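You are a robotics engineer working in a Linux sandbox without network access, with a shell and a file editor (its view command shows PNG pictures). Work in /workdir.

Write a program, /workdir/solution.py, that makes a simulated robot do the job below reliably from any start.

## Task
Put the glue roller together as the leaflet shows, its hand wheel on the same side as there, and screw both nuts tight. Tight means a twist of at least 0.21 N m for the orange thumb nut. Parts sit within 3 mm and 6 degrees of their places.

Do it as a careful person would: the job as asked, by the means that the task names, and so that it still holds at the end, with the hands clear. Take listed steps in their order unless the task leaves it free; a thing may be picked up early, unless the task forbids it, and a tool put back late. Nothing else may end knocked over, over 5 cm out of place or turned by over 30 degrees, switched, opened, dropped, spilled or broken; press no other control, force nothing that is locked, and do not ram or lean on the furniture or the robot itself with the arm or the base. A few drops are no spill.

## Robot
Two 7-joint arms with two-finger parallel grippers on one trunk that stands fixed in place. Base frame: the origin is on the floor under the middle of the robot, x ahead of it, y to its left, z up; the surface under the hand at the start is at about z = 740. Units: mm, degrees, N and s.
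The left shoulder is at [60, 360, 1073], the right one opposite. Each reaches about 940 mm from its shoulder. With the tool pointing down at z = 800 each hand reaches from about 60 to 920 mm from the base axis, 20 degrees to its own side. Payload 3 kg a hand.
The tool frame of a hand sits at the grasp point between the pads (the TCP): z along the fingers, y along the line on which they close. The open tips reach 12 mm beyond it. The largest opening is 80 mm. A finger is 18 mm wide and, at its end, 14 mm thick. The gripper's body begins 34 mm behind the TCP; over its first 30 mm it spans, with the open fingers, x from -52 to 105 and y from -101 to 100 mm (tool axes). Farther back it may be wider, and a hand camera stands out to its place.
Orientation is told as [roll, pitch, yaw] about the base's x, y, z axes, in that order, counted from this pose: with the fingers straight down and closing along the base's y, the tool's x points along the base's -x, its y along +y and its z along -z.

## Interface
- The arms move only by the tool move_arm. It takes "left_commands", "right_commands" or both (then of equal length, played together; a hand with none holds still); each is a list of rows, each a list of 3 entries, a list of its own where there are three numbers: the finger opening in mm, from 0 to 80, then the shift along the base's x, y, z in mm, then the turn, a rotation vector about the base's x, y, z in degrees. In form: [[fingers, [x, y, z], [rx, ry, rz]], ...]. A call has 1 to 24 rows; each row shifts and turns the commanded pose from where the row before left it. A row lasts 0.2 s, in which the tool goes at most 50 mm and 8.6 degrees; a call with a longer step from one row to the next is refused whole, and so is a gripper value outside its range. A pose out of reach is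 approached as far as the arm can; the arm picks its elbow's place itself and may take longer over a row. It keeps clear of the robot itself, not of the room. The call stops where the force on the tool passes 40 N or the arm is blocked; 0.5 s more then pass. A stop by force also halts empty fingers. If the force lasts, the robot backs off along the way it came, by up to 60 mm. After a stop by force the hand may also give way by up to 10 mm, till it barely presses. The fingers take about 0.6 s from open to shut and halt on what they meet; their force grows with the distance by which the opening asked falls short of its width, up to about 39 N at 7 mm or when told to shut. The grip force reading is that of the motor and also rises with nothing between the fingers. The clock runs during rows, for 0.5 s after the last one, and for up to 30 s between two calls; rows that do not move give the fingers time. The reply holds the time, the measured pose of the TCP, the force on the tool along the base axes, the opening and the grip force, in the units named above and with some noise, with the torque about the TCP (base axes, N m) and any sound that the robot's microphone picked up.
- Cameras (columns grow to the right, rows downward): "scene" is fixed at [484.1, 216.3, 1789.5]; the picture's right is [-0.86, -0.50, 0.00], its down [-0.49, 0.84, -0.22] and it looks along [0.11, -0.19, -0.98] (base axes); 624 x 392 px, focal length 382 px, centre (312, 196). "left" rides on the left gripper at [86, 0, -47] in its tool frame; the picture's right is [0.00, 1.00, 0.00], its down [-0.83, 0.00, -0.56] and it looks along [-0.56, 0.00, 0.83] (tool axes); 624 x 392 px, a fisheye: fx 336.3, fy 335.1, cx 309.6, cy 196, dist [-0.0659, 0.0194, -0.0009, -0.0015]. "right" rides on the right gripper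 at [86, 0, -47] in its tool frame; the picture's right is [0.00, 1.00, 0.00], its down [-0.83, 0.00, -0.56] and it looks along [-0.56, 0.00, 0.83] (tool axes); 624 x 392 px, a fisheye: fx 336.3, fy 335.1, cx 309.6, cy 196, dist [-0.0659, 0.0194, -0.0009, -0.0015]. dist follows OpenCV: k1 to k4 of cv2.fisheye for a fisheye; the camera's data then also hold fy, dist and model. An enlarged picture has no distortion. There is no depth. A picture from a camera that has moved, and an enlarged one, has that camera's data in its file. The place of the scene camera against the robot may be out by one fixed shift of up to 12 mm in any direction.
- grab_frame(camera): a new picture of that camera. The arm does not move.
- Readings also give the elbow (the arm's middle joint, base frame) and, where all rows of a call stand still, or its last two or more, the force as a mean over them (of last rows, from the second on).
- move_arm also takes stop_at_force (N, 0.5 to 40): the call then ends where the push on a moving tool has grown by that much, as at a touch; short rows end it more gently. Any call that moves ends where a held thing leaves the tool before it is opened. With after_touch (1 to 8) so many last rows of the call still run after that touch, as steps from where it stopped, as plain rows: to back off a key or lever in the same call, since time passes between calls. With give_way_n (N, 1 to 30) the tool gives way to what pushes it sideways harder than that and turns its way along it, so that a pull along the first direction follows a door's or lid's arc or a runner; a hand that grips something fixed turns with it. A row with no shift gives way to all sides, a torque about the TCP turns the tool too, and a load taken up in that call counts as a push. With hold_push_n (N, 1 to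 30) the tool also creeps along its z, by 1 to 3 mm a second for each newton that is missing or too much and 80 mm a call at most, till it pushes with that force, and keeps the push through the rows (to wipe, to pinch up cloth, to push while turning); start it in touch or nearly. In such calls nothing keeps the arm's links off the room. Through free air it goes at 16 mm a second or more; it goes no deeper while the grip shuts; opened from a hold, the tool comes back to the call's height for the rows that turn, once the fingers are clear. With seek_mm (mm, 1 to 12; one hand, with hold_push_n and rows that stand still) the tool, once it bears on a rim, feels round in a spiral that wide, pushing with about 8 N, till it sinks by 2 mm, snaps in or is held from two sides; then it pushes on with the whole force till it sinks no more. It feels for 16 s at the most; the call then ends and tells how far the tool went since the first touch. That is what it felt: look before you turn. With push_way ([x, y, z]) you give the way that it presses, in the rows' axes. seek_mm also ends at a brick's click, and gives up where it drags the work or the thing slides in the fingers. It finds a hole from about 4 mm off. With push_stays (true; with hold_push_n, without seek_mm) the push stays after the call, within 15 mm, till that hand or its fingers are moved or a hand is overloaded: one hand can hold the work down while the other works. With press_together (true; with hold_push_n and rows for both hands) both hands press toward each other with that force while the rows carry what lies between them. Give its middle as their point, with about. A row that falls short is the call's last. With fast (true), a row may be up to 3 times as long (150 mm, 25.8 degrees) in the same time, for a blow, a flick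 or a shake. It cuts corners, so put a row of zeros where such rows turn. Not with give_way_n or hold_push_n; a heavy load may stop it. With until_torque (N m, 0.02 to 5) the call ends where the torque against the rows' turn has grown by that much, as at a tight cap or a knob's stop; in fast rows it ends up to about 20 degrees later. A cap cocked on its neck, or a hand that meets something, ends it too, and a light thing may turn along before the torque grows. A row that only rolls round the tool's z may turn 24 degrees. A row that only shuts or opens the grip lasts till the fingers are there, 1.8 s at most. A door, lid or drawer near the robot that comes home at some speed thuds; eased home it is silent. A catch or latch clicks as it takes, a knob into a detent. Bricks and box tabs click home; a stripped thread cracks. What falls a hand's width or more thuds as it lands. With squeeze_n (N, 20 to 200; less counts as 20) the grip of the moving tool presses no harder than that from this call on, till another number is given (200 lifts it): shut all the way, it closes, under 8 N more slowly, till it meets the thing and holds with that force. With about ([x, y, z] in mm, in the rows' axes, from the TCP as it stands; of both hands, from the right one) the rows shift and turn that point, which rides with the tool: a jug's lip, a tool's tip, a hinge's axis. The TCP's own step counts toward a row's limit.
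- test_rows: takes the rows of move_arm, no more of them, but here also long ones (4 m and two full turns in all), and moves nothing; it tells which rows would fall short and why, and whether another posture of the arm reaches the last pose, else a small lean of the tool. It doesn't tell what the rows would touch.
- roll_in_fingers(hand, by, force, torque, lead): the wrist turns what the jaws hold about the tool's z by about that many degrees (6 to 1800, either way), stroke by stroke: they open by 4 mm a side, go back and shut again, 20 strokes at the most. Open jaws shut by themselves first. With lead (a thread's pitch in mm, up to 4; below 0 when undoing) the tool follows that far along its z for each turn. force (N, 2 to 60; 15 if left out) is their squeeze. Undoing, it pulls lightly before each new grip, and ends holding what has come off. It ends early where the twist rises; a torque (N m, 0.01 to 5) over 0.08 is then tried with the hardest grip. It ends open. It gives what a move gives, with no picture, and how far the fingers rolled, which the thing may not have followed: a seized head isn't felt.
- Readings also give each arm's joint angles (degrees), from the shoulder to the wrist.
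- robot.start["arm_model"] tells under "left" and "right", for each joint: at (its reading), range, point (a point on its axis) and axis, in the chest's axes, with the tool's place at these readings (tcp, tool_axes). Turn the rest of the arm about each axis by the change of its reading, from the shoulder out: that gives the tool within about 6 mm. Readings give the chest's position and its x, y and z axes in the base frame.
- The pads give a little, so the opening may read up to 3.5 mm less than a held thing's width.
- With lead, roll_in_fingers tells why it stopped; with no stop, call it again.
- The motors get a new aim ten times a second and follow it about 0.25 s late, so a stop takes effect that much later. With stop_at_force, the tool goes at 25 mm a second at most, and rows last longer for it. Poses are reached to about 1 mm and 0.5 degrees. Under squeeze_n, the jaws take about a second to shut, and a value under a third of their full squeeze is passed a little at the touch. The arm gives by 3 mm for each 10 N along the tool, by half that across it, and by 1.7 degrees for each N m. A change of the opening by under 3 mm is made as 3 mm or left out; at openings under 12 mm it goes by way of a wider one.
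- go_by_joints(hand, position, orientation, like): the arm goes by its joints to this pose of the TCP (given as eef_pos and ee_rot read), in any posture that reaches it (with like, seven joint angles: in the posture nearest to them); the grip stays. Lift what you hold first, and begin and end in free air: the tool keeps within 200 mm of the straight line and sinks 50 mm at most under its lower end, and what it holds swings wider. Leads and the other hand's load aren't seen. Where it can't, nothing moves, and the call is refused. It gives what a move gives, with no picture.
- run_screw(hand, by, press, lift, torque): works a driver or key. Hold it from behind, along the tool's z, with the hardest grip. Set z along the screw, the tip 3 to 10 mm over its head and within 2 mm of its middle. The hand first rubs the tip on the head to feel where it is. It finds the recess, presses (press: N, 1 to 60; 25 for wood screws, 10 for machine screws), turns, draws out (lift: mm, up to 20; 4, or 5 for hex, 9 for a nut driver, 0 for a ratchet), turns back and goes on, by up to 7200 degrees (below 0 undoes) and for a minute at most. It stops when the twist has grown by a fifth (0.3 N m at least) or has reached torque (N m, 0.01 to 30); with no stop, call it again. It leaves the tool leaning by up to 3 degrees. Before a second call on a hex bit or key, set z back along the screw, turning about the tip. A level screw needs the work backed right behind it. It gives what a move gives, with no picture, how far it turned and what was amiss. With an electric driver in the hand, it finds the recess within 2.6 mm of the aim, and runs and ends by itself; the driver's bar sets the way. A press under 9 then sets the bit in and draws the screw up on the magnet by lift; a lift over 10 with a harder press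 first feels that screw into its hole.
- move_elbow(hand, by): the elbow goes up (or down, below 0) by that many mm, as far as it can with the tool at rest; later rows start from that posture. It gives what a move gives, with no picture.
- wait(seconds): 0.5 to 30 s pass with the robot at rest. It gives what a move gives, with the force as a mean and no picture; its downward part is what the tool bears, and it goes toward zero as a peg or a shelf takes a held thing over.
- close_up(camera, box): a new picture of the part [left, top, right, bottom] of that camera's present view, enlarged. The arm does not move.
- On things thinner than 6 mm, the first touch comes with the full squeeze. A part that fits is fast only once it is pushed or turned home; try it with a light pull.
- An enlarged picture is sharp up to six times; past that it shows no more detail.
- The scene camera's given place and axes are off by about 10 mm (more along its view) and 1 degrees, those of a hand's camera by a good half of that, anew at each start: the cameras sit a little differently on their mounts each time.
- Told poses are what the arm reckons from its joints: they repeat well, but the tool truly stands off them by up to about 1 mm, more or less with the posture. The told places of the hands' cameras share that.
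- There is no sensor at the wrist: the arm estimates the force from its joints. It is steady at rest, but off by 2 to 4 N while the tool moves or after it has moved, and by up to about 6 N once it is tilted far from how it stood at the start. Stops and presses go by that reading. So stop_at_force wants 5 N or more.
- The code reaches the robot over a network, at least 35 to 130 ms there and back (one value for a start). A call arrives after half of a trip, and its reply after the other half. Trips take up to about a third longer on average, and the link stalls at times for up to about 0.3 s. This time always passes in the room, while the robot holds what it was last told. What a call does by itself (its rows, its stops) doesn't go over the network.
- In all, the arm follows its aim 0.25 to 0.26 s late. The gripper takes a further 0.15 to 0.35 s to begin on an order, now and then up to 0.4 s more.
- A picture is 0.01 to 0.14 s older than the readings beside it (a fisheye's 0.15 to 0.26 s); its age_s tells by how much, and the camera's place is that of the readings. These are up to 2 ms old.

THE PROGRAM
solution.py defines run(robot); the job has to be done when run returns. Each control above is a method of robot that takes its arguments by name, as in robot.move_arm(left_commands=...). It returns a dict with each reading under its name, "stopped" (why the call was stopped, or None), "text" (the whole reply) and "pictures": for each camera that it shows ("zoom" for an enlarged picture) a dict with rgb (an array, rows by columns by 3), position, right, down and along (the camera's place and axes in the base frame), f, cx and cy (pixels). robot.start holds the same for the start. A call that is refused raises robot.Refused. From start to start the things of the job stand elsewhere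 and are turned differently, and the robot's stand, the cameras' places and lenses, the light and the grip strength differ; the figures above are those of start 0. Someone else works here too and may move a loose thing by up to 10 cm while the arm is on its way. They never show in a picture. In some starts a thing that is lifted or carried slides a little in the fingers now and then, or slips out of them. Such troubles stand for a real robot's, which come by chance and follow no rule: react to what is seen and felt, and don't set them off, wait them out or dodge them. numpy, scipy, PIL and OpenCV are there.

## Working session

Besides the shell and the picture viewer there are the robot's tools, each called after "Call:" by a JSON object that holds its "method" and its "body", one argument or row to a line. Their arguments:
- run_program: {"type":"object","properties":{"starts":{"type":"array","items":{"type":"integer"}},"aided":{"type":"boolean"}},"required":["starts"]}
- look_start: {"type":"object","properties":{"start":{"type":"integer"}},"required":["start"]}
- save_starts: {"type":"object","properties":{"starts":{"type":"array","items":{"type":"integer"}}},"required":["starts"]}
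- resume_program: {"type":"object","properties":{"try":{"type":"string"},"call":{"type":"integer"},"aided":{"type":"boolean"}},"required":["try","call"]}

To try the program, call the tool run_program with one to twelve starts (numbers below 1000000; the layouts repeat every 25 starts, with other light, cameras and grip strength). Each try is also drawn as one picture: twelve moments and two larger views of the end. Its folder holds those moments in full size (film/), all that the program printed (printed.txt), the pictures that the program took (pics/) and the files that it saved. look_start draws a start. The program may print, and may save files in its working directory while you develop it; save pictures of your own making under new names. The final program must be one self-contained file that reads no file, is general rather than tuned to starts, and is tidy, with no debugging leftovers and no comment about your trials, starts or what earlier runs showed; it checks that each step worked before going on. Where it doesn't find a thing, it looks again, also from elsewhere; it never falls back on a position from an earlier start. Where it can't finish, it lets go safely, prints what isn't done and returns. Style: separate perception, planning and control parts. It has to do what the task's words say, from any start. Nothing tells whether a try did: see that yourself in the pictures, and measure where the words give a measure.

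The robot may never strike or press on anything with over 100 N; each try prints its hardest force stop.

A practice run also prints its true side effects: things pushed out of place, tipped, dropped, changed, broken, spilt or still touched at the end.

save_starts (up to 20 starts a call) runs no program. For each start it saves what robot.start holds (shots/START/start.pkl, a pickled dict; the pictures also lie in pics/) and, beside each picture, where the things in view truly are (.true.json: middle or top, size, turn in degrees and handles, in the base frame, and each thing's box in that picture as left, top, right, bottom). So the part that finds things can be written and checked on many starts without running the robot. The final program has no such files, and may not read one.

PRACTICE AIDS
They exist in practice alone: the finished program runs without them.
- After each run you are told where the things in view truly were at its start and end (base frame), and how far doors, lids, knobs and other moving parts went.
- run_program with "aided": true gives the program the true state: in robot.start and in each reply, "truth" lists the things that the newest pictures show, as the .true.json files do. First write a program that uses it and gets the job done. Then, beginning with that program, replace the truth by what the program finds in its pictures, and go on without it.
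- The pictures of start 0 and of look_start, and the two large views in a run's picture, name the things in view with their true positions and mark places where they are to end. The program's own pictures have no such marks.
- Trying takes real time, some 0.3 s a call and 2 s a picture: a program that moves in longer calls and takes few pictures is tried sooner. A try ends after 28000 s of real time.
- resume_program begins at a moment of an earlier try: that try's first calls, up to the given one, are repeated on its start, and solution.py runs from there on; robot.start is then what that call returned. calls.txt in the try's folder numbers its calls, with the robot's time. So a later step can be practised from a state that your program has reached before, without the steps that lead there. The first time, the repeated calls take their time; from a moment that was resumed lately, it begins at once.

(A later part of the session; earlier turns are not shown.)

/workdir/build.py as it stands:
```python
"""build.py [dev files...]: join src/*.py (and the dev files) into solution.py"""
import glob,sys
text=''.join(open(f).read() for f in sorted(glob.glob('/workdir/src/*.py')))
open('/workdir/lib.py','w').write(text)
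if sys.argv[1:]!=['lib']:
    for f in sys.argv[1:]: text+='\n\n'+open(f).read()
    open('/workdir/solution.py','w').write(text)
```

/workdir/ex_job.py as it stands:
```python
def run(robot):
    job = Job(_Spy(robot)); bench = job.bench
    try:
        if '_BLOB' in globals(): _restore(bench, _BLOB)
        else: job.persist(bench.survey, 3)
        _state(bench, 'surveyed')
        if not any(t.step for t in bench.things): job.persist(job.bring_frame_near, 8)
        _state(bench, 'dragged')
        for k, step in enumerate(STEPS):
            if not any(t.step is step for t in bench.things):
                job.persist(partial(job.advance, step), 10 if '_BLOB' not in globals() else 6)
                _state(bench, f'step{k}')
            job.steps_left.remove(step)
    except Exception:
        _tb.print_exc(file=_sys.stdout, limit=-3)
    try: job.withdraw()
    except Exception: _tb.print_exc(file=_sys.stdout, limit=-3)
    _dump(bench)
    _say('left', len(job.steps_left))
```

```bash
cd /workdir && python3 build.py hooks.py ex_job.py
```

```text
(no output)
```

Call:
{"method": "run_program", "body": {
  "starts": [300,302,303,304,307,308,309,311,312]
}}

```text
start 300: the program ran to its end; ended at 1603 s after 835 calls; force stops 0; side effects: none; picture: runs/047_start300/film.png
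truly, at the start (base frame, mm): glue roller frame middle [750.0, 80.0, 804.0], turned 106.0 degrees; glue trough middle [589.0, 364.0, 763.0], turned 46.0 degrees; steel glue roller middle [798.0, 347.0, 778.0], turned -90.0 degrees; rubber pressure roller middle [710.0, 360.0, 772.0], turned -90.0 degrees; bronze bottom bearing middle [795.0, -346.0, 749.0], turned 30.0 degrees; tall nylon bearing middle [855.0, -112.0, 761.0], turned 15.0 degrees; blue cap bearing middle [849.0, -179.0, 754.0], turned 83.0 degrees; bridge bar middle [673.0, -254.0, 752.0], turned -155.0 degrees; bronze bottom bearing middle [721.0, -202.0, 757.0], turned 172.0 degrees; tall nylon bearing middle [603.0, -304.0, 769.0], turned -13.0 degrees; blue cap bearing middle [789.0, -241.0, 757.0], turned 167.0 degrees; bridge bar middle [880.0, -255.0, 744.0], turned -157.0 degrees; feed table middle [597.0, -102.0, 760.0], turned 26.0 degrees; orange thumb nut middle [733.0, -266.0, 756.0], turned 134.0 degrees; orange thumb nut middle [547.0, -202.0, 748.0], turned 146.0 degrees; bearing board middle [708.0, -190.0, 744.0], turned -90.0 degrees
truly, at the end (base frame, mm): glue roller frame middle [665.0, 68.0, 804.0], turned 119.0 degrees; glue trough middle [650.0, 58.0, 765.0], turned 119.0 degrees; steel glue roller middle [643.0, 70.0, 792.0], turned 119.0 degrees; rubber pressure roller middle [649.0, 59.0, 835.0], turned -61.0 degrees; bronze bottom bearing middle [683.0, -4.0, 783.0], turned 119.0 degrees; tall nylon bearing middle [615.0, 122.0, 813.0], turned -61.0 degrees; blue cap bearing middle [615.0, 122.0, 844.0], turned -61.0 degrees; bridge bar middle [684.0, -4.0, 857.0], turned -61.0 degrees; bronze bottom bearing middle [615.0, 122.0, 783.0], turned -61.0 degrees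; tall nylon bearing middle [684.0, -5.0, 813.0], turned -61.0 degrees; blue cap bearing middle [683.0, -4.0, 844.0], turned 119.0 degrees; bridge bar middle [615.0, 121.0, 857.0], turned -61.0 degrees; feed table middle [700.0, 86.0, 817.0], turned 119.0 degrees; orange thumb nut middle [666.0, -14.0, 869.0], turned -83.0 degrees; orange thumb nut middle [597.0, 112.0, 869.0], turned -113.0 degrees; roller board middle [708.0, 350.0, 761.0], turned -90.0 degrees

start 302: the program ran to its end; ended at 1597 s after 813 calls; force stops 0; side effects: none; picture: runs/047_start302/film.png
truly, at the start (base frame, mm): glue roller frame middle [748.0, 38.0, 804.0], turned 71.0 degrees; glue trough middle [625.0, 356.0, 763.0], turned -113.0 degrees; steel glue roller middle [874.0, 394.0, 767.0], turned -152.0 degrees; rubber pressure roller middle [720.0, 336.0, 772.0], turned -91.0 degrees; bronze bottom bearing middle [670.0, -398.0, 749.0], turned 101.0 degrees; tall nylon bearing middle [779.0, -133.0, 769.0], turned 17.0 degrees; blue cap bearing middle [854.0, -278.0, 752.0], turned 36.0 degrees; bridge bar middle [777.0, -287.0, 752.0], turned 146.0 degrees; bronze bottom bearing middle [720.0, -248.0, 757.0], turned -95.0 degrees; tall nylon bearing middle [822.0, -211.0, 769.0], turned -115.0 degrees; blue cap bearing middle [561.0, -279.0, 752.0], turned 47.0 degrees; bridge bar middle [693.0, -339.0, 752.0], turned -59.0 degrees; feed table middle [595.0, -180.0, 760.0], turned -124.0 degrees; orange thumb nut middle [752.0, -197.0, 756.0], turned -21.0 degrees; orange thumb nut middle [608.0, -331.0, 756.0], turned 166.0 degrees; roller board middle [718.0, 326.0, 761.0], turned -91.0 degrees
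truly, at the end (base frame, mm): glue roller frame middle [678.0, 21.0, 804.0], turned 104.0 degrees; glue trough middle [661.0, 17.0, 765.0], turned -76.0 degrees; steel glue roller middle [658.0, 29.0, 792.0], turned 104.0 degrees; rubber pressure roller middle [661.0, 16.0, 835.0], turned -76.0 degrees; bronze bottom bearing middle [643.0, 86.0, 783.0], turned -76.0 degrees; tall nylon bearing middle [679.0, -53.0, 813.0], turned 104.0 degrees; blue cap bearing middle [679.0, -54.0, 844.0], turned 104.0 degrees; bridge bar middle [679.0, -53.0, 857.0], turned -76.0 degrees; bronze bottom bearing middle [679.0, -54.0, 783.0], turned -76.0 degrees; tall nylon bearing middle [643.0, 87.0, 813.0], turned 104.0 degrees; blue cap bearing middle [644.0, 86.0, 844.0], turned -75.0 degrees; bridge bar middle [644.0, 86.0, 857.0], turned -76.0 degrees; feed table middle [717.0, 30.0, 817.0], turned 104.0 degrees; orange thumb nut middle [658.0, -58.0, 869.0], turned -66.0 degrees; orange thumb nut middle [623.0, 81.0, 869.0], turned -178.0 degrees

start 303: the program ran to its end; ended at 1410 s after 711 calls; force stops 0; side effects: none; picture: runs/047_start303/film.png
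truly, at the start (base frame, mm): glue roller frame middle [789.0, 26.0, 804.0], turned -24.0 degrees; glue trough middle [625.0, 268.0, 763.0], turned -71.0 degrees; steel glue roller middle [842.0, 307.0, 778.0], turned -93.0 degrees; rubber pressure roller middle [755.0, 324.0, 772.0], turned -93.0 degrees; bronze bottom bearing middle [763.0, -147.0, 757.0], turned -90.0 degrees; tall nylon bearing middle [830.0, -123.0, 769.0], turned 120.0 degrees; blue cap bearing middle [696.0, -291.0, 757.0], turned 19.0 degrees; bridge bar middle [874.0, -265.0, 752.0], turned 34.0 degrees; bronze bottom bearing middle [600.0, -327.0, 749.0], turned -10.0 degrees; tall nylon bearing middle [771.0, -312.0, 769.0], turned -178.0 degrees; blue cap bearing middle [823.0, -336.0, 757.0], turned 98.0 degrees; bridge bar middle [784.0, -217.0, 752.0], turned -39.0 degrees; feed table middle [670.0, -178.0, 760.0], turned -90.0 degrees; orange thumb nut middle [587.0, -242.0, 748.0], turned 45.0 degrees; orange thumb nut middle [714.0, -361.0, 756.0], turned -11.0 degrees; bearing board middle [758.0, -240.0, 744.0], turned -90.0 degrees
truly, at the end (base frame, mm): glue roller frame middle [660.0, -22.0, 804.0], turned -1.0 degrees; glue trough middle [661.0, -3.0, 765.0], turned -1.0 degrees; steel glue roller middle [674.0, -4.0, 792.0], turned -1.0 degrees; rubber pressure roller middle [659.0, -4.0, 835.0], turned -1.0 degrees; bronze bottom bearing middle [589.0, -2.0, 783.0], turned -1.0 degrees; tall nylon bearing middle [733.0, -5.0, 813.0], turned 179.0 degrees; blue cap bearing middle [588.0, -2.0, 844.0], turned -1.0 degrees; bridge bar middle [732.0, -5.0, 857.0], turned -1.0 degrees; bronze bottom bearing middle [733.0, -6.0, 783.0], turned -1.0 degrees; tall nylon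 bearing middle [588.0, -2.0, 813.0], turned 179.0 degrees; blue cap bearing middle [733.0, -5.0, 844.0], turned 178.0 degrees; bridge bar middle [588.0, -2.0, 857.0], turned -1.0 degrees; feed table middle [659.0, -61.0, 817.0], turned -1.0 degrees; orange thumb nut middle [733.0, 15.0, 869.0], turned 63.0 degrees; orange thumb nut middle [589.0, 18.0, 869.0], turned -58.0 degrees

start 304: the program ran to its end; ended at 1470 s after 750 calls; force stops 0; side effects: none; picture: runs/047_start304/film.png
truly, at the start (base frame, mm): glue roller frame middle [658.0, -23.0, 804.0], turned -178.0 degrees; glue trough middle [566.0, 318.0, 762.0], turned -127.0 degrees; steel glue roller middle [857.0, 354.0, 768.0], turned -50.0 degrees; rubber pressure roller middle [711.0, 290.0, 772.0], turned -89.0 degrees; bronze bottom bearing middle [680.0, -158.0, 757.0], turned -110.0 degrees; tall nylon bearing middle [839.0, -80.0, 761.0], turned -45.0 degrees; blue cap bearing middle [749.0, -306.0, 757.0], turned 69.0 degrees; bridge bar middle [715.0, -254.0, 752.0], turned 110.0 degrees; bronze bottom bearing middle [713.0, -209.0, 757.0], turned -90.0 degrees; tall nylon bearing middle [875.0, -313.0, 761.0], turned -92.0 degrees; blue cap bearing middle [659.0, -270.0, 757.0], turned -3.0 degrees; bridge bar middle [683.0, -349.0, 752.0], turned -82.0 degrees; feed table middle [620.0, -178.0, 760.0], turned -90.0 degrees; orange thumb nut middle [554.0, -354.0, 748.0], turned -172.0 degrees; orange thumb nut middle [551.0, -262.0, 748.0], turned 73.0 degrees; roller board middle [710.0, 280.0, 761.0], turned -89.0 degrees
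truly, at the end (base frame, mm): glue roller frame middle [658.0, -23.0, 804.0], turned -179.0 degrees; glue trough middle [658.0, -41.0, 765.0], turned -179.0 degrees; steel glue roller middle [645.0, -42.0, 792.0], turned -179.0 degrees; rubber pressure roller middle [659.0, -41.0, 835.0], turned -179.0 degrees; bronze bottom bearing middle [586.0, -43.0, 783.0], turned 1.0 degrees; tall nylon bearing middle [586.0, -43.0, 813.0], turned 1.0 degrees; blue cap bearing middle [730.0, -39.0, 844.0], turned 2.0 degrees; bridge bar middle [730.0, -39.0, 857.0], turned -179.0 degrees; bronze bottom bearing middle [730.0, -40.0, 783.0], turned -179.0 degrees; tall nylon bearing middle [731.0, -39.0, 813.0], turned -179.0 degrees; blue cap bearing middle [586.0, -42.0, 844.0], turned -179.0 degrees; bridge bar middle [587.0, -42.0, 857.0], turned 1.0 degrees; feed table middle [657.0, 17.0, 817.0], turned -179.0 degrees; orange thumb nut middle [587.0, -63.0, 869.0], turned -167.0 degrees; orange thumb nut middle [731.0, -60.0, 869.0], turned -117.0 degrees

start 307: the program ran to its end; ended at 2226 s after 1076 calls; force stops 0; side effects: none; picture: runs/047_start307/film.png
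truly, at the start (base frame, mm): glue roller frame middle [759.0, 0.0, 804.0], turned -160.0 degrees; glue trough middle [580.0, 327.0, 763.0], turned -73.0 degrees; steel glue roller middle [865.0, 337.0, 769.0], turned 23.0 degrees; rubber pressure roller middle [709.0, 314.0, 772.0], turned -89.0 degrees; bronze bottom bearing middle [700.0, -202.0, 757.0], turned -81.0 degrees; tall nylon bearing middle [766.0, -149.0, 769.0], turned 32.0 degrees; blue cap bearing middle [780.0, -287.0, 757.0], turned -67.0 degrees; bridge bar middle [864.0, -223.0, 744.0], turned 29.0 degrees; bronze bottom bearing middle [540.0, -236.0, 749.0], turned -15.0 degrees; tall nylon bearing middle [796.0, -209.0, 769.0], turned -90.0 degrees; blue cap bearing middle [708.0, -268.0, 757.0], turned 35.0 degrees; bridge bar middle [673.0, -335.0, 752.0], turned -148.0 degrees; feed table middle [620.0, -178.0, 760.0], turned -90.0 degrees; orange thumb nut middle [551.0, -312.0, 748.0], turned 128.0 degrees; orange thumb nut middle [570.0, -369.0, 749.0], turned 51.0 degrees; bearing board middle [708.0, -240.0, 744.0], turned -90.0 degrees
truly, at the end (base frame, mm): glue roller frame middle [681.0, 20.0, 804.0], turned 133.0 degrees; glue trough middle [668.0, 7.0, 765.0], turned -47.0 degrees; steel glue roller middle [659.0, 17.0, 792.0], turned 133.0 degrees; rubber pressure roller middle [667.0, 8.0, 835.0], turned -47.0 degrees; bronze bottom bearing middle [717.0, -45.0, 783.0], turned -47.0 degrees; tall nylon bearing middle [717.0, -45.0, 813.0], turned -47.0 degrees; blue cap bearing middle [618.0, 61.0, 844.0], turned -47.0 degrees; bridge bar middle [618.0, 61.0, 857.0], turned 133.0 degrees; bronze bottom bearing middle [618.0, 60.0, 783.0], turned -47.0 degrees;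 tall nylon bearing middle [618.0, 61.0, 813.0], turned -47.0 degrees; blue cap bearing middle [717.0, -44.0, 844.0], turned -47.0 degrees; bridge bar middle [717.0, -44.0, 857.0], turned -47.0 degrees; feed table middle [710.0, 48.0, 817.0], turned 134.0 degrees; orange thumb nut middle [702.0, -58.0, 869.0], turned -106.0 degrees; orange thumb nut middle [603.0, 47.0, 869.0], turned 105.0 degrees

start 308: the program ran to its end; ended at 1526 s after 784 calls; force stops 0; side effects: none; picture: runs/047_start308/film.png
truly, at the start (base frame, mm): glue roller frame middle [740.0, -22.0, 804.0], turned -93.0 degrees; glue trough middle [600.0, 332.0, 763.0], turned 121.0 degrees; steel glue roller middle [845.0, 281.0, 769.0], turned 152.0 degrees; rubber pressure roller middle [710.0, 260.0, 772.0], turned -90.0 degrees; bronze bottom bearing middle [752.0, -233.0, 757.0], turned -179.0 degrees; tall nylon bearing middle [851.0, -77.0, 761.0], turned -150.0 degrees; blue cap bearing middle [856.0, -254.0, 749.0], turned -161.0 degrees; bridge bar middle [728.0, -380.0, 752.0], turned 9.0 degrees; bronze bottom bearing middle [638.0, -408.0, 757.0], turned 177.0 degrees; tall nylon bearing middle [696.0, -280.0, 769.0], turned -144.0 degrees; blue cap bearing middle [784.0, -352.0, 757.0], turned -168.0 degrees; bridge bar middle [683.0, -384.0, 752.0], turned 7.0 degrees; feed table middle [569.0, -202.0, 759.0], turned 129.0 degrees; orange thumb nut middle [589.0, -422.0, 756.0], turned 68.0 degrees; orange thumb nut middle [538.0, -308.0, 748.0], turned -159.0 degrees; roller board middle [708.0, 250.0, 761.0], turned -90.0 degrees
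truly, at the end (base frame, mm): glue roller frame middle [681.0, -19.0, 804.0], turned -64.0 degrees; glue trough middle [697.0, -11.0, 765.0], turned 116.0 degrees; steel glue roller middle [703.0, -22.0, 792.0], turned -64.0 degrees; rubber pressure roller middle [697.0, -11.0, 835.0], turned -64.0 degrees; bronze bottom bearing middle [665.0, 54.0, 783.0], turned 116.0 degrees; tall nylon bearing middle [729.0, -75.0, 813.0], turned -64.0 degrees; blue cap bearing middle [729.0, -75.0, 844.0], turned 116.0 degrees; bridge bar middle [665.0, 54.0, 857.0], turned -64.0 degrees; bronze bottom bearing middle [729.0, -75.0, 783.0], turned 116.0 degrees; tall nylon bearing middle [665.0, 54.0, 813.0], turned 116.0 degrees; blue cap bearing middle [665.0, 54.0, 844.0], turned 116.0 degrees; bridge bar middle [728.0, -75.0, 857.0], turned -64.0 degrees; feed table middle [645.0, -36.0, 817.0], turned -64.0 degrees; orange thumb nut middle [683.0, 63.0, 869.0], turned -147.0 degrees; orange thumb nut middle [747.0, -66.0, 869.0], turned -45.0 degrees

start 309: the program ran to its end; ended at 2033 s after 1035 calls; force stops 0; side effects: none; picture: runs/047_start309/film.png
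truly, at the start (base frame, mm): glue roller frame middle [794.0, -79.0, 804.0], turned 157.0 degrees; glue trough middle [663.0, 233.0, 763.0], turned 99.0 degrees; steel glue roller middle [834.0, 177.0, 778.0], turned -92.0 degrees; rubber pressure roller middle [746.0, 192.0, 772.0], turned -92.0 degrees; bronze bottom bearing middle [840.0, -451.0, 757.0], turned 139.0 degrees; tall nylon bearing middle [863.0, -263.0, 769.0], turned 175.0 degrees; blue cap bearing middle [842.0, -383.0, 757.0], turned 103.0 degrees; bridge bar middle [772.0, -337.0, 752.0], turned -152.0 degrees; bronze bottom bearing middle [839.0, -322.0, 757.0], turned -174.0 degrees; tall nylon bearing middle [927.0, -405.0, 761.0], turned 24.0 degrees; blue cap bearing middle [696.0, -388.0, 757.0], turned -134.0 degrees; bridge bar middle [672.0, -458.0, 752.0], turned 116.0 degrees; feed table middle [649.0, -256.0, 760.0], turned -34.0 degrees; orange thumb nut middle [597.0, -387.0, 748.0], turned -52.0 degrees; orange thumb nut middle [880.0, -313.0, 756.0], turned -88.0 degrees; roller board middle [744.0, 182.0, 761.0], turned -92.0 degrees
truly, at the end (base frame, mm): glue roller frame middle [680.0, -52.0, 804.0], turned 160.0 degrees; glue trough middle [675.0, -69.0, 765.0], turned 160.0 degrees; steel glue roller middle [662.0, -65.0, 792.0], turned 160.0 degrees; rubber pressure roller middle [674.0, -69.0, 835.0], turned 160.0 degrees; bronze bottom bearing middle [742.0, -94.0, 783.0], turned 160.0 degrees; tall nylon bearing middle [742.0, -94.0, 813.0], turned -20.0 degrees; blue cap bearing middle [606.0, -44.0, 844.0], turned 160.0 degrees; bridge bar middle [742.0, -94.0, 857.0], turned -20.0 degrees; bronze bottom bearing middle [607.0, -45.0, 783.0], turned -20.0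 degrees; tall nylon bearing middle [606.0, -44.0, 813.0], turned 160.0 degrees; blue cap bearing middle [742.0, -94.0, 844.0], turned 160.0 degrees; bridge bar middle [607.0, -45.0, 857.0], turned 160.0 degrees; feed table middle [694.0, -15.0, 817.0], turned 160.0 degrees; orange thumb nut middle [735.0, -113.0, 869.0], turned -102.0 degrees; orange thumb nut middle [600.0, -64.0, 869.0], turned 107.0 degrees; base unit drawer middle [250.0, 691.0, 739.0], slid to 0.0 (shut 0.0, open 445.0)
truly, parts that move: base unit drawer slides from 0 (shut) to 445 (open) mm: 0 at the start, 0 to 0 on the way, 0 at the end

start 311: the program ran to its end; ended at 1425 s after 746 calls; force stops 0; side effects: none; picture: runs/047_start311/film.png
truly, at the start (base frame, mm): glue roller frame middle [740.0, -27.0, 804.0], turned -95.0 degrees; glue trough middle [574.0, 284.0, 763.0], turned 41.0 degrees; steel glue roller middle [800.0, 250.0, 778.0], turned -87.0 degrees; rubber pressure roller middle [712.0, 259.0, 772.0], turned -87.0 degrees; bronze bottom bearing middle [565.0, -193.0, 749.0], turned -171.0 degrees; tall nylon bearing middle [864.0, -99.0, 761.0], turned 167.0 degrees; blue cap bearing middle [837.0, -240.0, 757.0], turned -157.0 degrees; bridge bar middle [581.0, -412.0, 752.0], turned -168.0 degrees; bronze bottom bearing middle [713.0, -259.0, 757.0], turned -90.0 degrees; tall nylon bearing middle [872.0, -346.0, 761.0], turned -117.0 degrees; blue cap bearing middle [738.0, -302.0, 757.0], turned -174.0 degrees; bridge bar middle [541.0, -287.0, 744.0], turned 162.0 degrees; feed table middle [620.0, -228.0, 760.0], turned -90.0 degrees; orange thumb nut middle [620.0, -330.0, 756.0], turned -90.0 degrees; orange thumb nut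 middle [651.0, -402.0, 756.0], turned -70.0 degrees; roller board middle [710.0, 249.0, 761.0], turned -87.0 degrees
truly, at the end (base frame, mm): glue roller frame middle [681.0, -26.0, 804.0], turned -66.0 degrees; glue trough middle [697.0, -18.0, 765.0], turned 114.0 degrees; steel glue roller middle [703.0, -31.0, 792.0], turned -66.0 degrees; rubber pressure roller middle [697.0, -19.0, 835.0], turned -66.0 degrees; bronze bottom bearing middle [726.0, -84.0, 783.0], turned -66.0 degrees; tall nylon bearing middle [727.0, -85.0, 813.0], turned 114.0 degrees; blue cap bearing middle [726.0, -85.0, 844.0], turned 114.0 degrees; bridge bar middle [668.0, 47.0, 857.0], turned -66.0 degrees; bronze bottom bearing middle [668.0, 48.0, 783.0], turned -66.0 degrees; tall nylon bearing middle [668.0, 47.0, 813.0], turned -66.0 degrees; blue cap bearing middle [668.0, 48.0, 844.0], turned -67.0 degrees; bridge bar middle [726.0, -84.0, 857.0], turned 114.0 degrees; feed table middle [644.0, -42.0, 817.0], turned -66.0 degrees; orange thumb nut middle [745.0, -76.0, 869.0], turned 37.0 degrees; orange thumb nut middle [687.0, 56.0, 869.0], turned 73.0 degrees

start 312: the program ran to its end; ended at 1510 s after 748 calls; force stops 0; side effects: none; picture: runs/047_start312/film.png
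truly, at the start (base frame, mm): glue roller frame middle [749.0, -8.0, 804.0], turned -104.0 degrees; glue trough middle [545.0, 367.0, 761.0], turned 113.0 degrees; steel glue roller middle [825.0, 340.0, 769.0], turned -145.0 degrees; rubber pressure roller middle [685.0, 296.0, 772.0], turned -93.0 degrees; bronze bottom bearing middle [713.0, -197.0, 757.0], turned -90.0 degrees; tall nylon bearing middle [768.0, -174.0, 769.0], turned 155.0 degrees; blue cap bearing middle [856.0, -274.0, 749.0], turned 150.0 degrees; bridge bar middle [783.0, -256.0, 752.0], turned 43.0 degrees; bronze bottom bearing middle [754.0, -335.0, 757.0], turned -48.0 degrees; tall nylon bearing middle [676.0, -401.0, 769.0], turned -135.0 degrees; blue cap bearing middle [811.0, -319.0, 757.0], turned 2.0 degrees; bridge bar middle [877.0, -355.0, 744.0], turned -93.0 degrees; feed table middle [612.0, -252.0, 760.0], turned 159.0 degrees; orange thumb nut middle [669.0, -336.0, 756.0], turned -178.0 degrees; orange thumb nut middle [566.0, -406.0, 751.0], turned 71.0 degrees; roller board middle [683.0, 286.0, 761.0], turned -93.0 degrees
truly, at the end (base frame, mm): glue roller frame middle [664.0, -9.0, 804.0], turned -64.0 degrees; glue trough middle [681.0, -1.0, 765.0], turned 116.0 degrees; steel glue roller middle [686.0, -13.0, 792.0], turned -64.0 degrees; rubber pressure roller middle [680.0, -1.0, 835.0], turned -64.0 degrees; bronze bottom bearing middle [712.0, -66.0, 783.0], turned -64.0 degrees; tall nylon bearing middle [648.0, 65.0, 813.0], turned 116.0 degrees; blue cap bearing middle [712.0, -66.0, 844.0], turned -64.0 degrees; bridge bar middle [648.0, 64.0, 857.0], turned 115.0 degrees; bronze bottom bearing middle [648.0, 64.0, 783.0], turned -64.0 degrees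; tall nylon bearing middle [712.0, -66.0, 813.0], turned 116.0 degrees; blue cap bearing middle [649.0, 64.0, 844.0], turned -64.0 degrees; bridge bar middle [712.0, -65.0, 857.0], turned -64.0 degrees; feed table middle [628.0, -26.0, 817.0], turned -64.0 degrees; orange thumb nut middle [667.0, 73.0, 869.0], turned -5.0 degrees; orange thumb nut middle [730.0, -56.0, 869.0], turned -98.0 degrees
```

```bash
cd /workdir && python3 summ.py 047 | sed 's/stopped in row [0-9]* ([a-z]* hand): //g; s/; the commanded pose[^;|]*//g' | cut -c1-1500
```

```text
047_start300 calls 835 real 1332 step13 rss 310 | drag ; drag ; drag ; drag ; 437:down(nylon bearing) ; 571:down(blue cap) ; T0.62 ; T0.54 ; left 0 | low frame p88:0.48,p104:0.50,p160:0.52
047_start302 calls 813 real 1295 step13 rss 301 | drag ; 215:lineup6(glue trough) ; 218:stuck glue trough 2.4/6.6 ; 219:STOPPED move_arm it sank and bears again, or is held from two sides; the command ; 219:TEXT the left tool went since the first touch: [-0.3, 1.4, -2.1] ; 219:seek 2.1  ; 308:down(steel roller) ; 468:down(blue cap) ; 533:down(blue cap) ; T0.63 ; T0.49 ; 764:down(feed table) ; left 0 | low 
047_start303 calls 711 real 1190 step13 rss 309 | drag ; drag ; drag ; T0.66 ; T0.61 ; left 0 | low frame p94:0.54
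047_start304 calls 750 real 1285 step13 rss 287 | 197:STOPPED move_arm the held thing left the tool; 197:!the left arm was stopped on its way: the held thing left the tool; 271:down(bronze bearing) ; 519:lineup5(blue cap) ; T0.68 ; T0.77 ; 704:down(feed table) ; left 0 | low 
047_start307 calls 1076 real 1630 step13 rss 350 | drag ; drag ; drag ; drag ; 338:!the bronze bearing is not where it was. ; 405:STOPPED move_arm the held thing left the tool; 407:!the steel roller did not come up. ; rake ; rake ; rake ; rake ; rake ; rake ; rake ; 806:!there is no way to take the bridge bar. ; 845:down(bridge bar) ; T0.70 ; 968:down(thumb nut) ; T0.64 ; left 0 | low bronze bearing p90:0.00 steel roller p111:0.25
047_start308 calls 784 real 1320 step13 rss 305 | drag ; 233:lineup6(bronze bearing) ; 284:down(steel roller) ; 389:down(nylon bearing) ; 519:down(blue cap) ; T0.62 ; T0.55 ; left 0 | low 
047_start309 calls 1035 real 1727 step13 rss 316 | drag ; drag ; drag ; 299:down(bronze bearing) ; 306:stuck bronze bearing 2.0/15.0 ; 394:down(nylon bearing) ; 429:STOPPED move_arm the held thing left the tool; 429:!the right arm was stopped on its way: the held thing left the tool; 452:UNSEATED nylon bearing ; 475:down(nylon bearing) ; 537:down(nylon bearing) ; 538:STOPPED move_arm the held thing left the tool; 538:!the right arm was stopped on its way: the held thing left the tool; 576:down(nylon bearing) ; 577:STOPPED move_arm the held thing left the tool; 577:!the right arm was stopped on its way: the held thing left the tool; 617:down(nylon bearing) ; 855:lineup6(thumb nut) ; T0.66 ; 901:down(thumb nut) ; T0.66 ; 984:down(feed table) ; left 0 | low frame p70:0.53,p193:0.53 nylon bearing p104:0.20
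047_start311 calls 746 real 1221 step13 rss 303 | drag ; 348:down(nylon bearing) ; 435:!the blue cap is not where it was. ; 528:lineup7(blue cap) ; 570:lineup5(bridge bar) ; T0.35 ; T0.60 ; left 0 | low blue cap p112:0.01
047_start312 calls 748 real 1286 step13 rss 306 | drag ; drag ; 468:down(blue cap) ; T0.73 ; 641:down(thumb nut) ; T0.70 ; left 0 | low 
```

```bash
cd /workdir && awk -F'[][ ]+' '$2>=660 && $2<=880' runs/047_start307/log.txt | grep -v "search frame\|calibrated\|fit frame" | cut -c1-200 | head -70
```

```text
[665 1164s r777] STOPPED move_arm stopped in row 9 (right hand): touch
[666 1165s r779] STOPPED move_arm stopped in row 4 (right hand): touch
[666 1165s r779] lower -> 15.0 left 0.2 F[-2.   0.5  1.5]
[672 1177s r785] patches gold 952,-329 a10800 | grey 859,-231 a859 | white 859,-231 a966
[672 1177s r785] patches 
[679 1187s r790]   search bridge bar p[149, 150] 0.89 seen 1.00 tint 0.90 [ 865.1 -229.6  743.8] [  -0.     0.9 -150.8] 
[679 1187s r793] slide bridge bar [ 865.1 -229.6  744. ] [ -0. -80.   0.] lean 15 rake
[686 1208s r800] STOPPED move_arm stopped in row 8 (right hand): touch
[687 1210s r801] STOPPED move_arm stopped in row 5 (right hand): touch
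[687 1210s r801] lower -> 15.0 left 0.3 F[-1.9 -0.7  1.7]
[693 1224s r807] patches gold 956,-355 a13393 | grey 866,-243 a837 | white 858,-229 a461
[693 1224s r807] patches 
[699 1233s r812]   search bridge bar p[152, 153] 0.86 seen 1.00 tint 0.85 [ 865.2 -233.5  743.9] [  -0.1    0.6 -150.8] 
[699 1233s r815] slide bridge bar [ 865.2 -233.5  744. ] [ -0. -80.   0.] lean 15 rake
[706 1251s r823] STOPPED move_arm stopped in row 8 (right hand): touch
[707 1254s r824] STOPPED move_arm stopped in row 6 (right hand): touch
[707 1254s r824] lower -> 15.0 left 0.5 F[-1.1  0.5  0.1]
[714 1268s r832] patches gold 955,-311 a10397 | grey 955,-165 a3708 | grey 861,-241 a957 | white 955,-165 a3928 | white 854,-231 a539
[714 1268s r832] patches 
[721 1279s r838]   search bridge bar p[155, 156] 0.87 seen 1.00 tint 0.83 [ 864.7 -245.3  743.6] [-0.  -0.7 29.1] 
[721 1279s r841] slide bridge bar [ 864.7 -245.3  744. ] [ -0. -80.   0.] lean 15 rake
[728 1300s r850] STOPPED move_arm stopped in row 9 (right hand): touch
[729 1302s r851] STOPPED move_arm stopped in row 6 (right hand): touch
[729 1302s r851] lower -> 15.0 left 0.2 F[-0.8 -0.5  0.4]
[735 1315s r858] patches gold 949,-351 a10439 | grey 903,-490 a8759 | grey 859,-260 a644 | white 903,-490 a8866 | white 859,-260 a764
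[735 1315s r858] patches 
[741 1324s r864]   search bridge bar p[158, 159] 0.87 seen 1.00 tint 0.85 [ 864.9 -251.2  744.1] [-0.2 -0.7 28.9] 
[741 1324s r867] slide bridge bar [ 864.9 -251.2  744. ] [ -0. -80.   0.] lean 15 rake
[748 1344s r874] STOPPED move_arm stopped in row 9 (right hand): touch
[749 1346s r875] STOPPED move_arm stopped in row 6 (right hand): touch
[749 1346s r875] lower -> 15.0 left 0.4 F[-1.6  0.4  1. ]
[757 1363s r884] patches gold 960,-328 a14042 | grey 981,-181 a3947 | grey 867,-264 a991 | white 980,-181 a4143 | white 867,-264 a1109
[757 1363s r884] patches 
[763 1373s r889]   search bridge bar p[161, 162] 0.86 seen 1.00 tint 0.90 [ 864.1 -260.4  743.8] [   0.1    0.8 -151.3] 
[763 1373s r893] slide bridge bar [ 864.1 -260.4  744. ] [ -0. -80.   0.] lean 15 rake
[770 1392s r899] STOPPED move_arm stopped in row 7 (right hand): touch
[771 1394s r900] STOPPED move_arm stopped in row 6 (right hand): touch
[771 1394s r900] lower -> 15.0 left 0.2 F[-0.4 -1.6  1.8]
[777 1406s r908] patches gold 951,-329 a9386 | grey 855,-267 a688 | white 975,-505 a46495 | white 855,-266 a791
[777 1406s r908] patches 
[784 1417s r913]   search bridge bar p[164, 165] 0.88 seen 1.00 tint 0.88 [ 864.6 -264.4  743.7] [  -0.     0.8 -151.4] 
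[784 1417s r917] slide bridge bar [ 864.6 -264.4  744. ] [ -0. -80.   0.] lean 15 rake
[791 1439s r926] STOPPED move_arm stopped in row 9 (right hand): touch
[792 1441s r927] STOPPED move_arm stopped in row 6 (right hand): touch
[792 1441s r927] lower -> 15.0 left 0.0 F[-0.4 -0.3  1.8]
[799 1456s r933] patches gold 956,-354 a13174 | grey 981,-470 a123 | grey 864,-280 a862 | white 980,-470 a152 | white 794,-455 a726 | white 852,-259 a227
[799 1456s r933] patches 
[806 1467s r939]   search bridge bar p[167, 168] 0.87 seen 1.00 tint 0.85 [ 863.9 -270.7  744.2] [-0.1 -0.5 28.3] 
[820 1499s r958] patches 
[825 1512s r963] patches gold 955,-311 a9916 | green 977,-129 a784 | grey 966,-153 a6709 | grey 860,-264 a845 | white 965,-154 a7026 | white 857,-261 a686
[832 1524s r969]   search bridge bar p[173, 174] 0.88 seen 1.00 tint 0.88 [ 863.8 -270.8  743.8] [   0.     0.8 -151.7] 
[832 1524s r969] take bridge bar [ 863.8 -270.8  744. ] right w18 tcp[ 0.  11.3 12.5] lean 30 open 30 cost 3.7+5.4
[837 1534s r973]   best bridge bar p[175] 0.82 seen 1.00 tint 0.90 [ 863.6 -271.2  744.4] [   0.3   -0.5 -151.6] n1 moved [0.4 0.2 0.4] [ 0.3 -0.5  0. ]
[841 1540s r975] take -> gap 16.9 F[-2.9 -0.4  2.2] M[ 0.3 -0.2  0.2] tcp[ 0.  10.9 12.9]
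[845 1544s r978]   best bridge bar p[176] 0.73 seen 0.84 tint 0.80 [ 863.1 -271.1  783.3] [  -0.6    0.3 -152.1] n1 moved [-0.1 -0.7 -0.4] [-0.6  0.  -0.3]
[845 1544s r978] pick_up -> gap 16.9 F[-2.2  0.6 -0.6] M[ 0.2 -0.3 -0. ] tcp[ 0.  11.5 13.4] [ 23.9  24.  -87.4] x[-0.9 -0.5 -0. ]
[845 1544s r978] put_down bridge bar
[851 1558s r985] lower -> 15.0 left -0.3 F[-1.8  0.2  0.8]
[853 1562s r987] put_down -> [ 751.  -226.8  809.1]
[857 1566s r989] patches grey 746,-221 a859 | white 746,-221 a968
[857 1566s r989] patches 
[865 1577s r994]   search bridge bar p[178, 179] 0.87 seen 0.87 tint 0.83 [ 745.3 -217.6  752.3] [-0.1 -1.2 30.4] 
[865 1577s r995] take bridge bar [ 745.3 -217.6  752. ] right w18 tcp[ 0.   0.  12.5] lean 0 open 36 cost 2.2+0.6
[871 1589s r1000]   best bridge bar p[180] 0.83 seen 1.00 tint 0.83 [ 745.1 -217.   752.7] [ 0.2 -0.  30.4] n1 moved [0.1 0.7 0.7] [ 0.2 -0.   0. ]
[875 1595s r1002] take -> gap 16.6 F[ 0.7 -1.1  1.3] M[ 0.1  0.2 -0.1] tcp[ 0.1  0.7 13.1]
[879 1599s r1005]   best bridge bar p[181] 0.70 seen 0.83 tint 0.87 [ 745.4 -217.8  791.8] [-0.3 -0.  30.4] n1 moved [ 0.2 -0.5  0. ] [-0.2  0.  -0.1]
[879 1599s r1005] pick_up -> gap 16.6 F[-0.5 -1.3 -2.1] M[ 0.2 -0.1 -0.2] tcp[-0.   1.2 13.1] [  0.2   0.2 -89.9] x[0.9 0.5 0. ]
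```

```bash
cd /workdir && awk -F'[][ ]+' '$2>=380 && $2<=625' runs/047_start309/log.txt | grep -v "search frame\|calibrated\|fit frame\|patches\|best frame" | cut -c1-200 | head -70
```

```text
[386 666s r506]   best nylon bearing p[94] 0.68 seen 1.00 tint 1.00 [ 926.5 -404.7  762.1] [ 0.  -0.5 24.4] n1 moved [-0.1 -0.9  0.6] [ 0.  -0.5  0.1]
[390 672s r509] take -> gap 35.6 F[ 0.1  2.2 -1.8] M[ 0.  -0.2 -0.1] tcp[-12.   -0.3  10.6]
[394 676s r512]   best nylon bearing p[95] 0.71 seen 1.00 tint 1.00 [ 926.7 -404.5  801.4] [-0.   0.4 24.3] n1 moved [ 0.6 -0.2  0.3] [-0.1  0.4  0. ]
[394 676s r512] pick_up -> gap 35.6 F[-0.5  1.1 -1.3] M[ 0.1 -0.2 -0.2] tcp[-12.6  -0.1  10.2] [  0.1 -30.7  -0. ] x[ 0.9  0.4 -0. ]
[394 676s r512] put_down nylon bearing
[401 694s r526] lower -> 15.0 left -0.2 F[-0.6  1.4  0.7]
[403 698s r528] put_down -> [ 769.1 -446.2  818.3]
[415 716s r538]   search nylon bearing p[97, 98] 0.71 seen 1.00 tint 0.78 [ 768.6 -432.5  770.2] [ 0.2 -0.  90.2] 
[415 716s r540] take nylon bearing [ 768.6 -432.5  769.5] right w19 tcp[ 0.  -6.  14.8] lean 0 open 37 cost 0.8+0.4
[420 728s r546]   best nylon bearing p[99] 0.76 seen 1.00 tint 0.83 [ 768.6 -433.   769.7] [-0.1 -0.2 90.1] n1 moved [-0.5  0.1  0.2] [-0.1 -0.2 -0. ]
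[424 734s r550] take -> gap 18.8 F[-1.6  1.5 -0.1] M[-0.  -0.2  0.1] tcp[-0.8 -6.5 14.9]
[428 738s r555]   best nylon bearing p[100] 0.71 seen 1.00 tint 0.93 [ 767.9 -433.7  810.2] [-0.1  0.1 90.2] n1 moved [-0.8 -0.2  0.7] [-0.1  0.1 -0. ]
[428 738s r555] pick_up -> gap 18.8 F[-0.6  1.7 -1.5] M[-0.  -0.2  0.1] tcp[-0.1 -6.4 14.2] [  0.   -0.1 -90. ] x[-0.  1. -0.]
[429 742s r559] STOPPED move_arm stopped in row 18 (right hand): the held thing left the tool; the commanded pose is now the measured one
[447 775s r583]   best nylon bearing p[104] 0.20 seen 0.83 tint 0.15 [742.8 -93.3 814. ] [  0.6   0.6 158.2] n14 moved [-0.5  0.1  0.5] [ 0.7  0.6 -1.8]
[452 785s r591]   best nylon bearing p[104, 105] 0.19 seen 0.83 tint 0.16 [742.5 -93.  813.7] [  0.2  -0.2 159.8] n14 moved [-0.3  0.   0.4] [ 0.4 -0.1 -0.2]
[452 785s r591] inspect -> nylon bearing False 0.19
[462 798s r600]   search nylon bearing p[107, 108] 0.79 seen 1.00 tint 1.00 [ 781.8 -198.9  755.3] [-75.6 -77.7  90.2] 
[462 798s r602] take nylon bearing [ 862.4 -262.1  769.5] right w36 tcp[-2.6  0.  14.9] lean 10 open 54 cost 2.6+0.8
[467 811s r608]   best nylon bearing p[109] 0.72 seen 1.00 tint 1.00 [ 862.4 -262.4  770. ] [ 0.2 -0.3 -4.7] n1 moved [-0.1 -0.3  0.5] [ 0.2 -0.3 -0. ]
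[471 817s r611] take -> gap 35.6 F[-1.1  1.1 -1.2] M[ 0.  -0.2  0. ] tcp[-2.3 -0.5 15.2]
[475 822s r615]   best nylon bearing p[110] 0.60 seen 1.00 tint 0.97 [ 862.9 -262.7  809.7] [ 0.3 -0.  -4.8] n1 moved [ 0.6 -0.3  0.5] [ 0.2 -0.1 -0.1]
[475 822s r615] pick_up -> gap 35.6 F[-1.3  2.7 -1.5] M[-0.2 -0.3 -0.1] tcp[-2.9 -0.1 14.7] [ -0.2 -10.2   0.1] x[ 1.  -0.1  0. ]
[475 822s r615] put_down nylon bearing
[481 837s r630] lower -> 15.0 left 0.5 F[-0.8  1.8  1.8]
[483 841s r632] put_down -> [ 769.2 -436.7  822.3]
[496 863s r647]   search nylon bearing p[113, 114] 0.74 seen 1.00 tint 0.93 [ 769.1 -433.1  769.7] [ -0.    0.1 -90.4] 
[496 863s r648] take nylon bearing [ 769.1 -433.1  769.5] right w19 tcp[ 0.  -6.  19.8] lean 0 open 37 cost 1.9+0.4
[501 871s r653]   best nylon bearing p[115] 0.77 seen 1.00 tint 0.87 [ 768.9 -433.4  769.9] [-0.  -0.2 89.6] n1 moved [-0.3  0.3  0.4] [-0.  -0.2 -0. ]
[505 877s r656] take -> gap 18.8 F[-0.8  1.9 -1.1] M[-0.1 -0.2  0. ] tcp[-0.1 -6.1 19.5]
[509 881s r661]   best nylon bearing p[116] 0.69 seen 1.00 tint 0.90 [ 768.9 -433.1  810. ] [ 0.  -0.4 89.5] n1 moved [ 0.2 -0.4  0.5] [ 0.  -0.3 -0.1]
[509 881s r661] pick_up -> gap 18.8 F[-0.5  1.2 -2.7] M[-0.  -0.1 -0. ] tcp[-0.2 -5.8 19. ] [ -0.3   0.1 -89.9] x[0. 1. 0.]
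[512 887s r668]   best nylon bearing p[117] 0.67 seen 1.00 tint 1.00 [742.7 -92.7 917. ] [ -0.1  -0.1 160.1] n1 moved [0.1 0.3 0.1] [ 0.1 -0.3 -0. ]
[512 887s r668] misfit -> [ -0.4  -0.5 -39.5] [-0.  -0.1  0.1]
[516 891s r674]   best nylon bearing p[118] 0.67 seen 0.99 tint 1.00 [741.9 -93.  877.3] [  0.3  -0.1 160.1] n1 moved [0.1 0.3 0.1] [ 0.4 -0.3 -0.1]
[516 891s r674] misfit -> [0.4 0.2 0. ] [-0.1 -0.1  0.1]
[516 891s r674] line_up -> nylon bearing lean 0 fall 0.0 open 29 cost 1.2 depth 64.0
[519 899s r682] lower -> 64.0 left 0.8 F[-2.2  1.3  3.4]
[524 906s r688]   best nylon bearing p[119] 0.68 seen 0.71 tint 1.00 [742.7 -92.  813.3] [ -2.3  -0.1 159.7] n14 moved [ 0.1 -0.3  0.6] [-2.3 -0.  -0.4]
[524 906s r688] inspect -> nylon bearing True 0.68
[524 906s r688] STATE step4 rss 316
[524 906s r690] take nylon bearing [ 781.8 -198.9  754.6] right w43 tcp[8.3 0.  0. ] lean 12 open 61 cost 2.6+0.7
[529 918s r698]   best nylon bearing p[120] 0.78 seen 1.00 tint 1.00 [ 782.1 -199.4  755.2] [-75.4 -77.6  90. ] n1 moved [ 0.5 -0.7 -0.2] [0.  0.1 0.1]
[533 924s r700] take -> gap 42.6 F[-1.4  0.6 -1.7] M[-0.1 -0.2  0.2] tcp[7.4 0.  0. ]
[537 928s r705]   best nylon bearing p[121] 0.78 seen 1.00 tint 1.00 [ 782.1 -199.9  795.6] [-75.7 -77.3  90.2] n1 moved [ 0.3 -0.7  0.1] [-0.   0.   0.4]
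[537 928s r705] pick_up -> gap 42.6 F[-1.3  0.9 -1.4] M[-0.1 -0.2  0.1] tcp[ 7.1  0.7 -0.1] [69.5 68.8 68.9] x[-0.   0.2  1. ]
[537 928s r705] put_down nylon bearing
[538 930s r706] STOPPED move_arm stopped in row 4 (right hand): the held thing left the tool; the commanded pose is now the measured one
[561 971s r730]   search nylon bearing p[126, 127] 0.69 seen 1.00 tint 0.98 [ 799.1 -173.9  750.2] [  73.8  -89.8 -111.3] 
[561 971s r732] take nylon bearing [ 799.1 -173.9  749.6] right w36 tcp[14.3  0.  -6.6] lean 10 open 54 cost 3.1+1.2
[568 989s r742]   best nylon bearing p[128] 0.74 seen 1.00 tint 1.00 [ 799.3 -174.6  750.2] [-168.2  -89.6  -49.3] n1 moved [0.6 0.5 0.7] [ 0.1 -0.4  0.1]
[572 995s r745] take -> gap 35.0 F[ 0.   0.8 -2.5] M[ 0.1 -0.1  0.1] tcp[13.6 -0.5 -6.1]
[576 999s r749]   best nylon bearing p[129] 0.64 seen 0.93 tint 1.00 [ 799.4 -174.7  790.6] [142.2 -89.9   0.5] n1 moved [ 0.3 -0.2  0.5] [-0.   0.   0.1]
[576 999s r749] pick_up -> gap 35.0 F[ 0.4  1.6 -1.9] M[-0.1 -0.1  0. ] tcp[13.3 -0.2 -6.5] [ 0.1 80.1 -0.1] x[0. 0. 1.]
[576 999s r749] put_down nylon bearing
[577 1002s r751] STOPPED move_arm stopped in row 9 (right hand): the held thing left the tool; the commanded pose is now the measured one
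[603 1052s r784]   search nylon bearing p[134, 135] 0.74 seen 1.00 tint 1.00 [ 779.3 -218.9  758.4] [-22.5 -89.7 -35.4] 
[603 1052s r784] take nylon bearing [ 779.3 -218.9  757.6] right w36 tcp[ 9.9  0.  -4.7] lean 30 open 54 cost 2.7+2.1
[609 1064s r790]   best nylon bearing p[136] 0.73 seen 1.00 tint 1.00 [ 779.6 -219.7  758. ] [-164.3  -89.7  -73.6] n1 moved [0.4 0.2 0.9] [ 0.  -0.3  0.1]
[613 1070s r793] take -> gap 35.3 F[-0.5  3.7 -1. ] M[-0.3 -0.2  0.3] tcp[ 9.7  0.2 -4.8]
[617 1074s r796]   best nylon bearing p[137] 0.72 seen 0.91 tint 0.97 [ 779.6 -220.   797.6] [ 96.4 -89.8  25.9] n1 moved [0.3 0.4 0.5] [-0.   0.1  0.3]
[617 1074s r796] pick_up -> gap 35.3 F[-0.3  2.6 -2. ] M[-0.1 -0.1  0.2] tcp[ 9.4 -0.2 -5.2] [ 0.2 59.9 -0.2] x[0. 0. 1.]
[617 1074s r796] put_down nylon bearing
[624 1095s r810] lower -> 15.0 left 0.1 F[ 0.9  1.4 -0.2]
```

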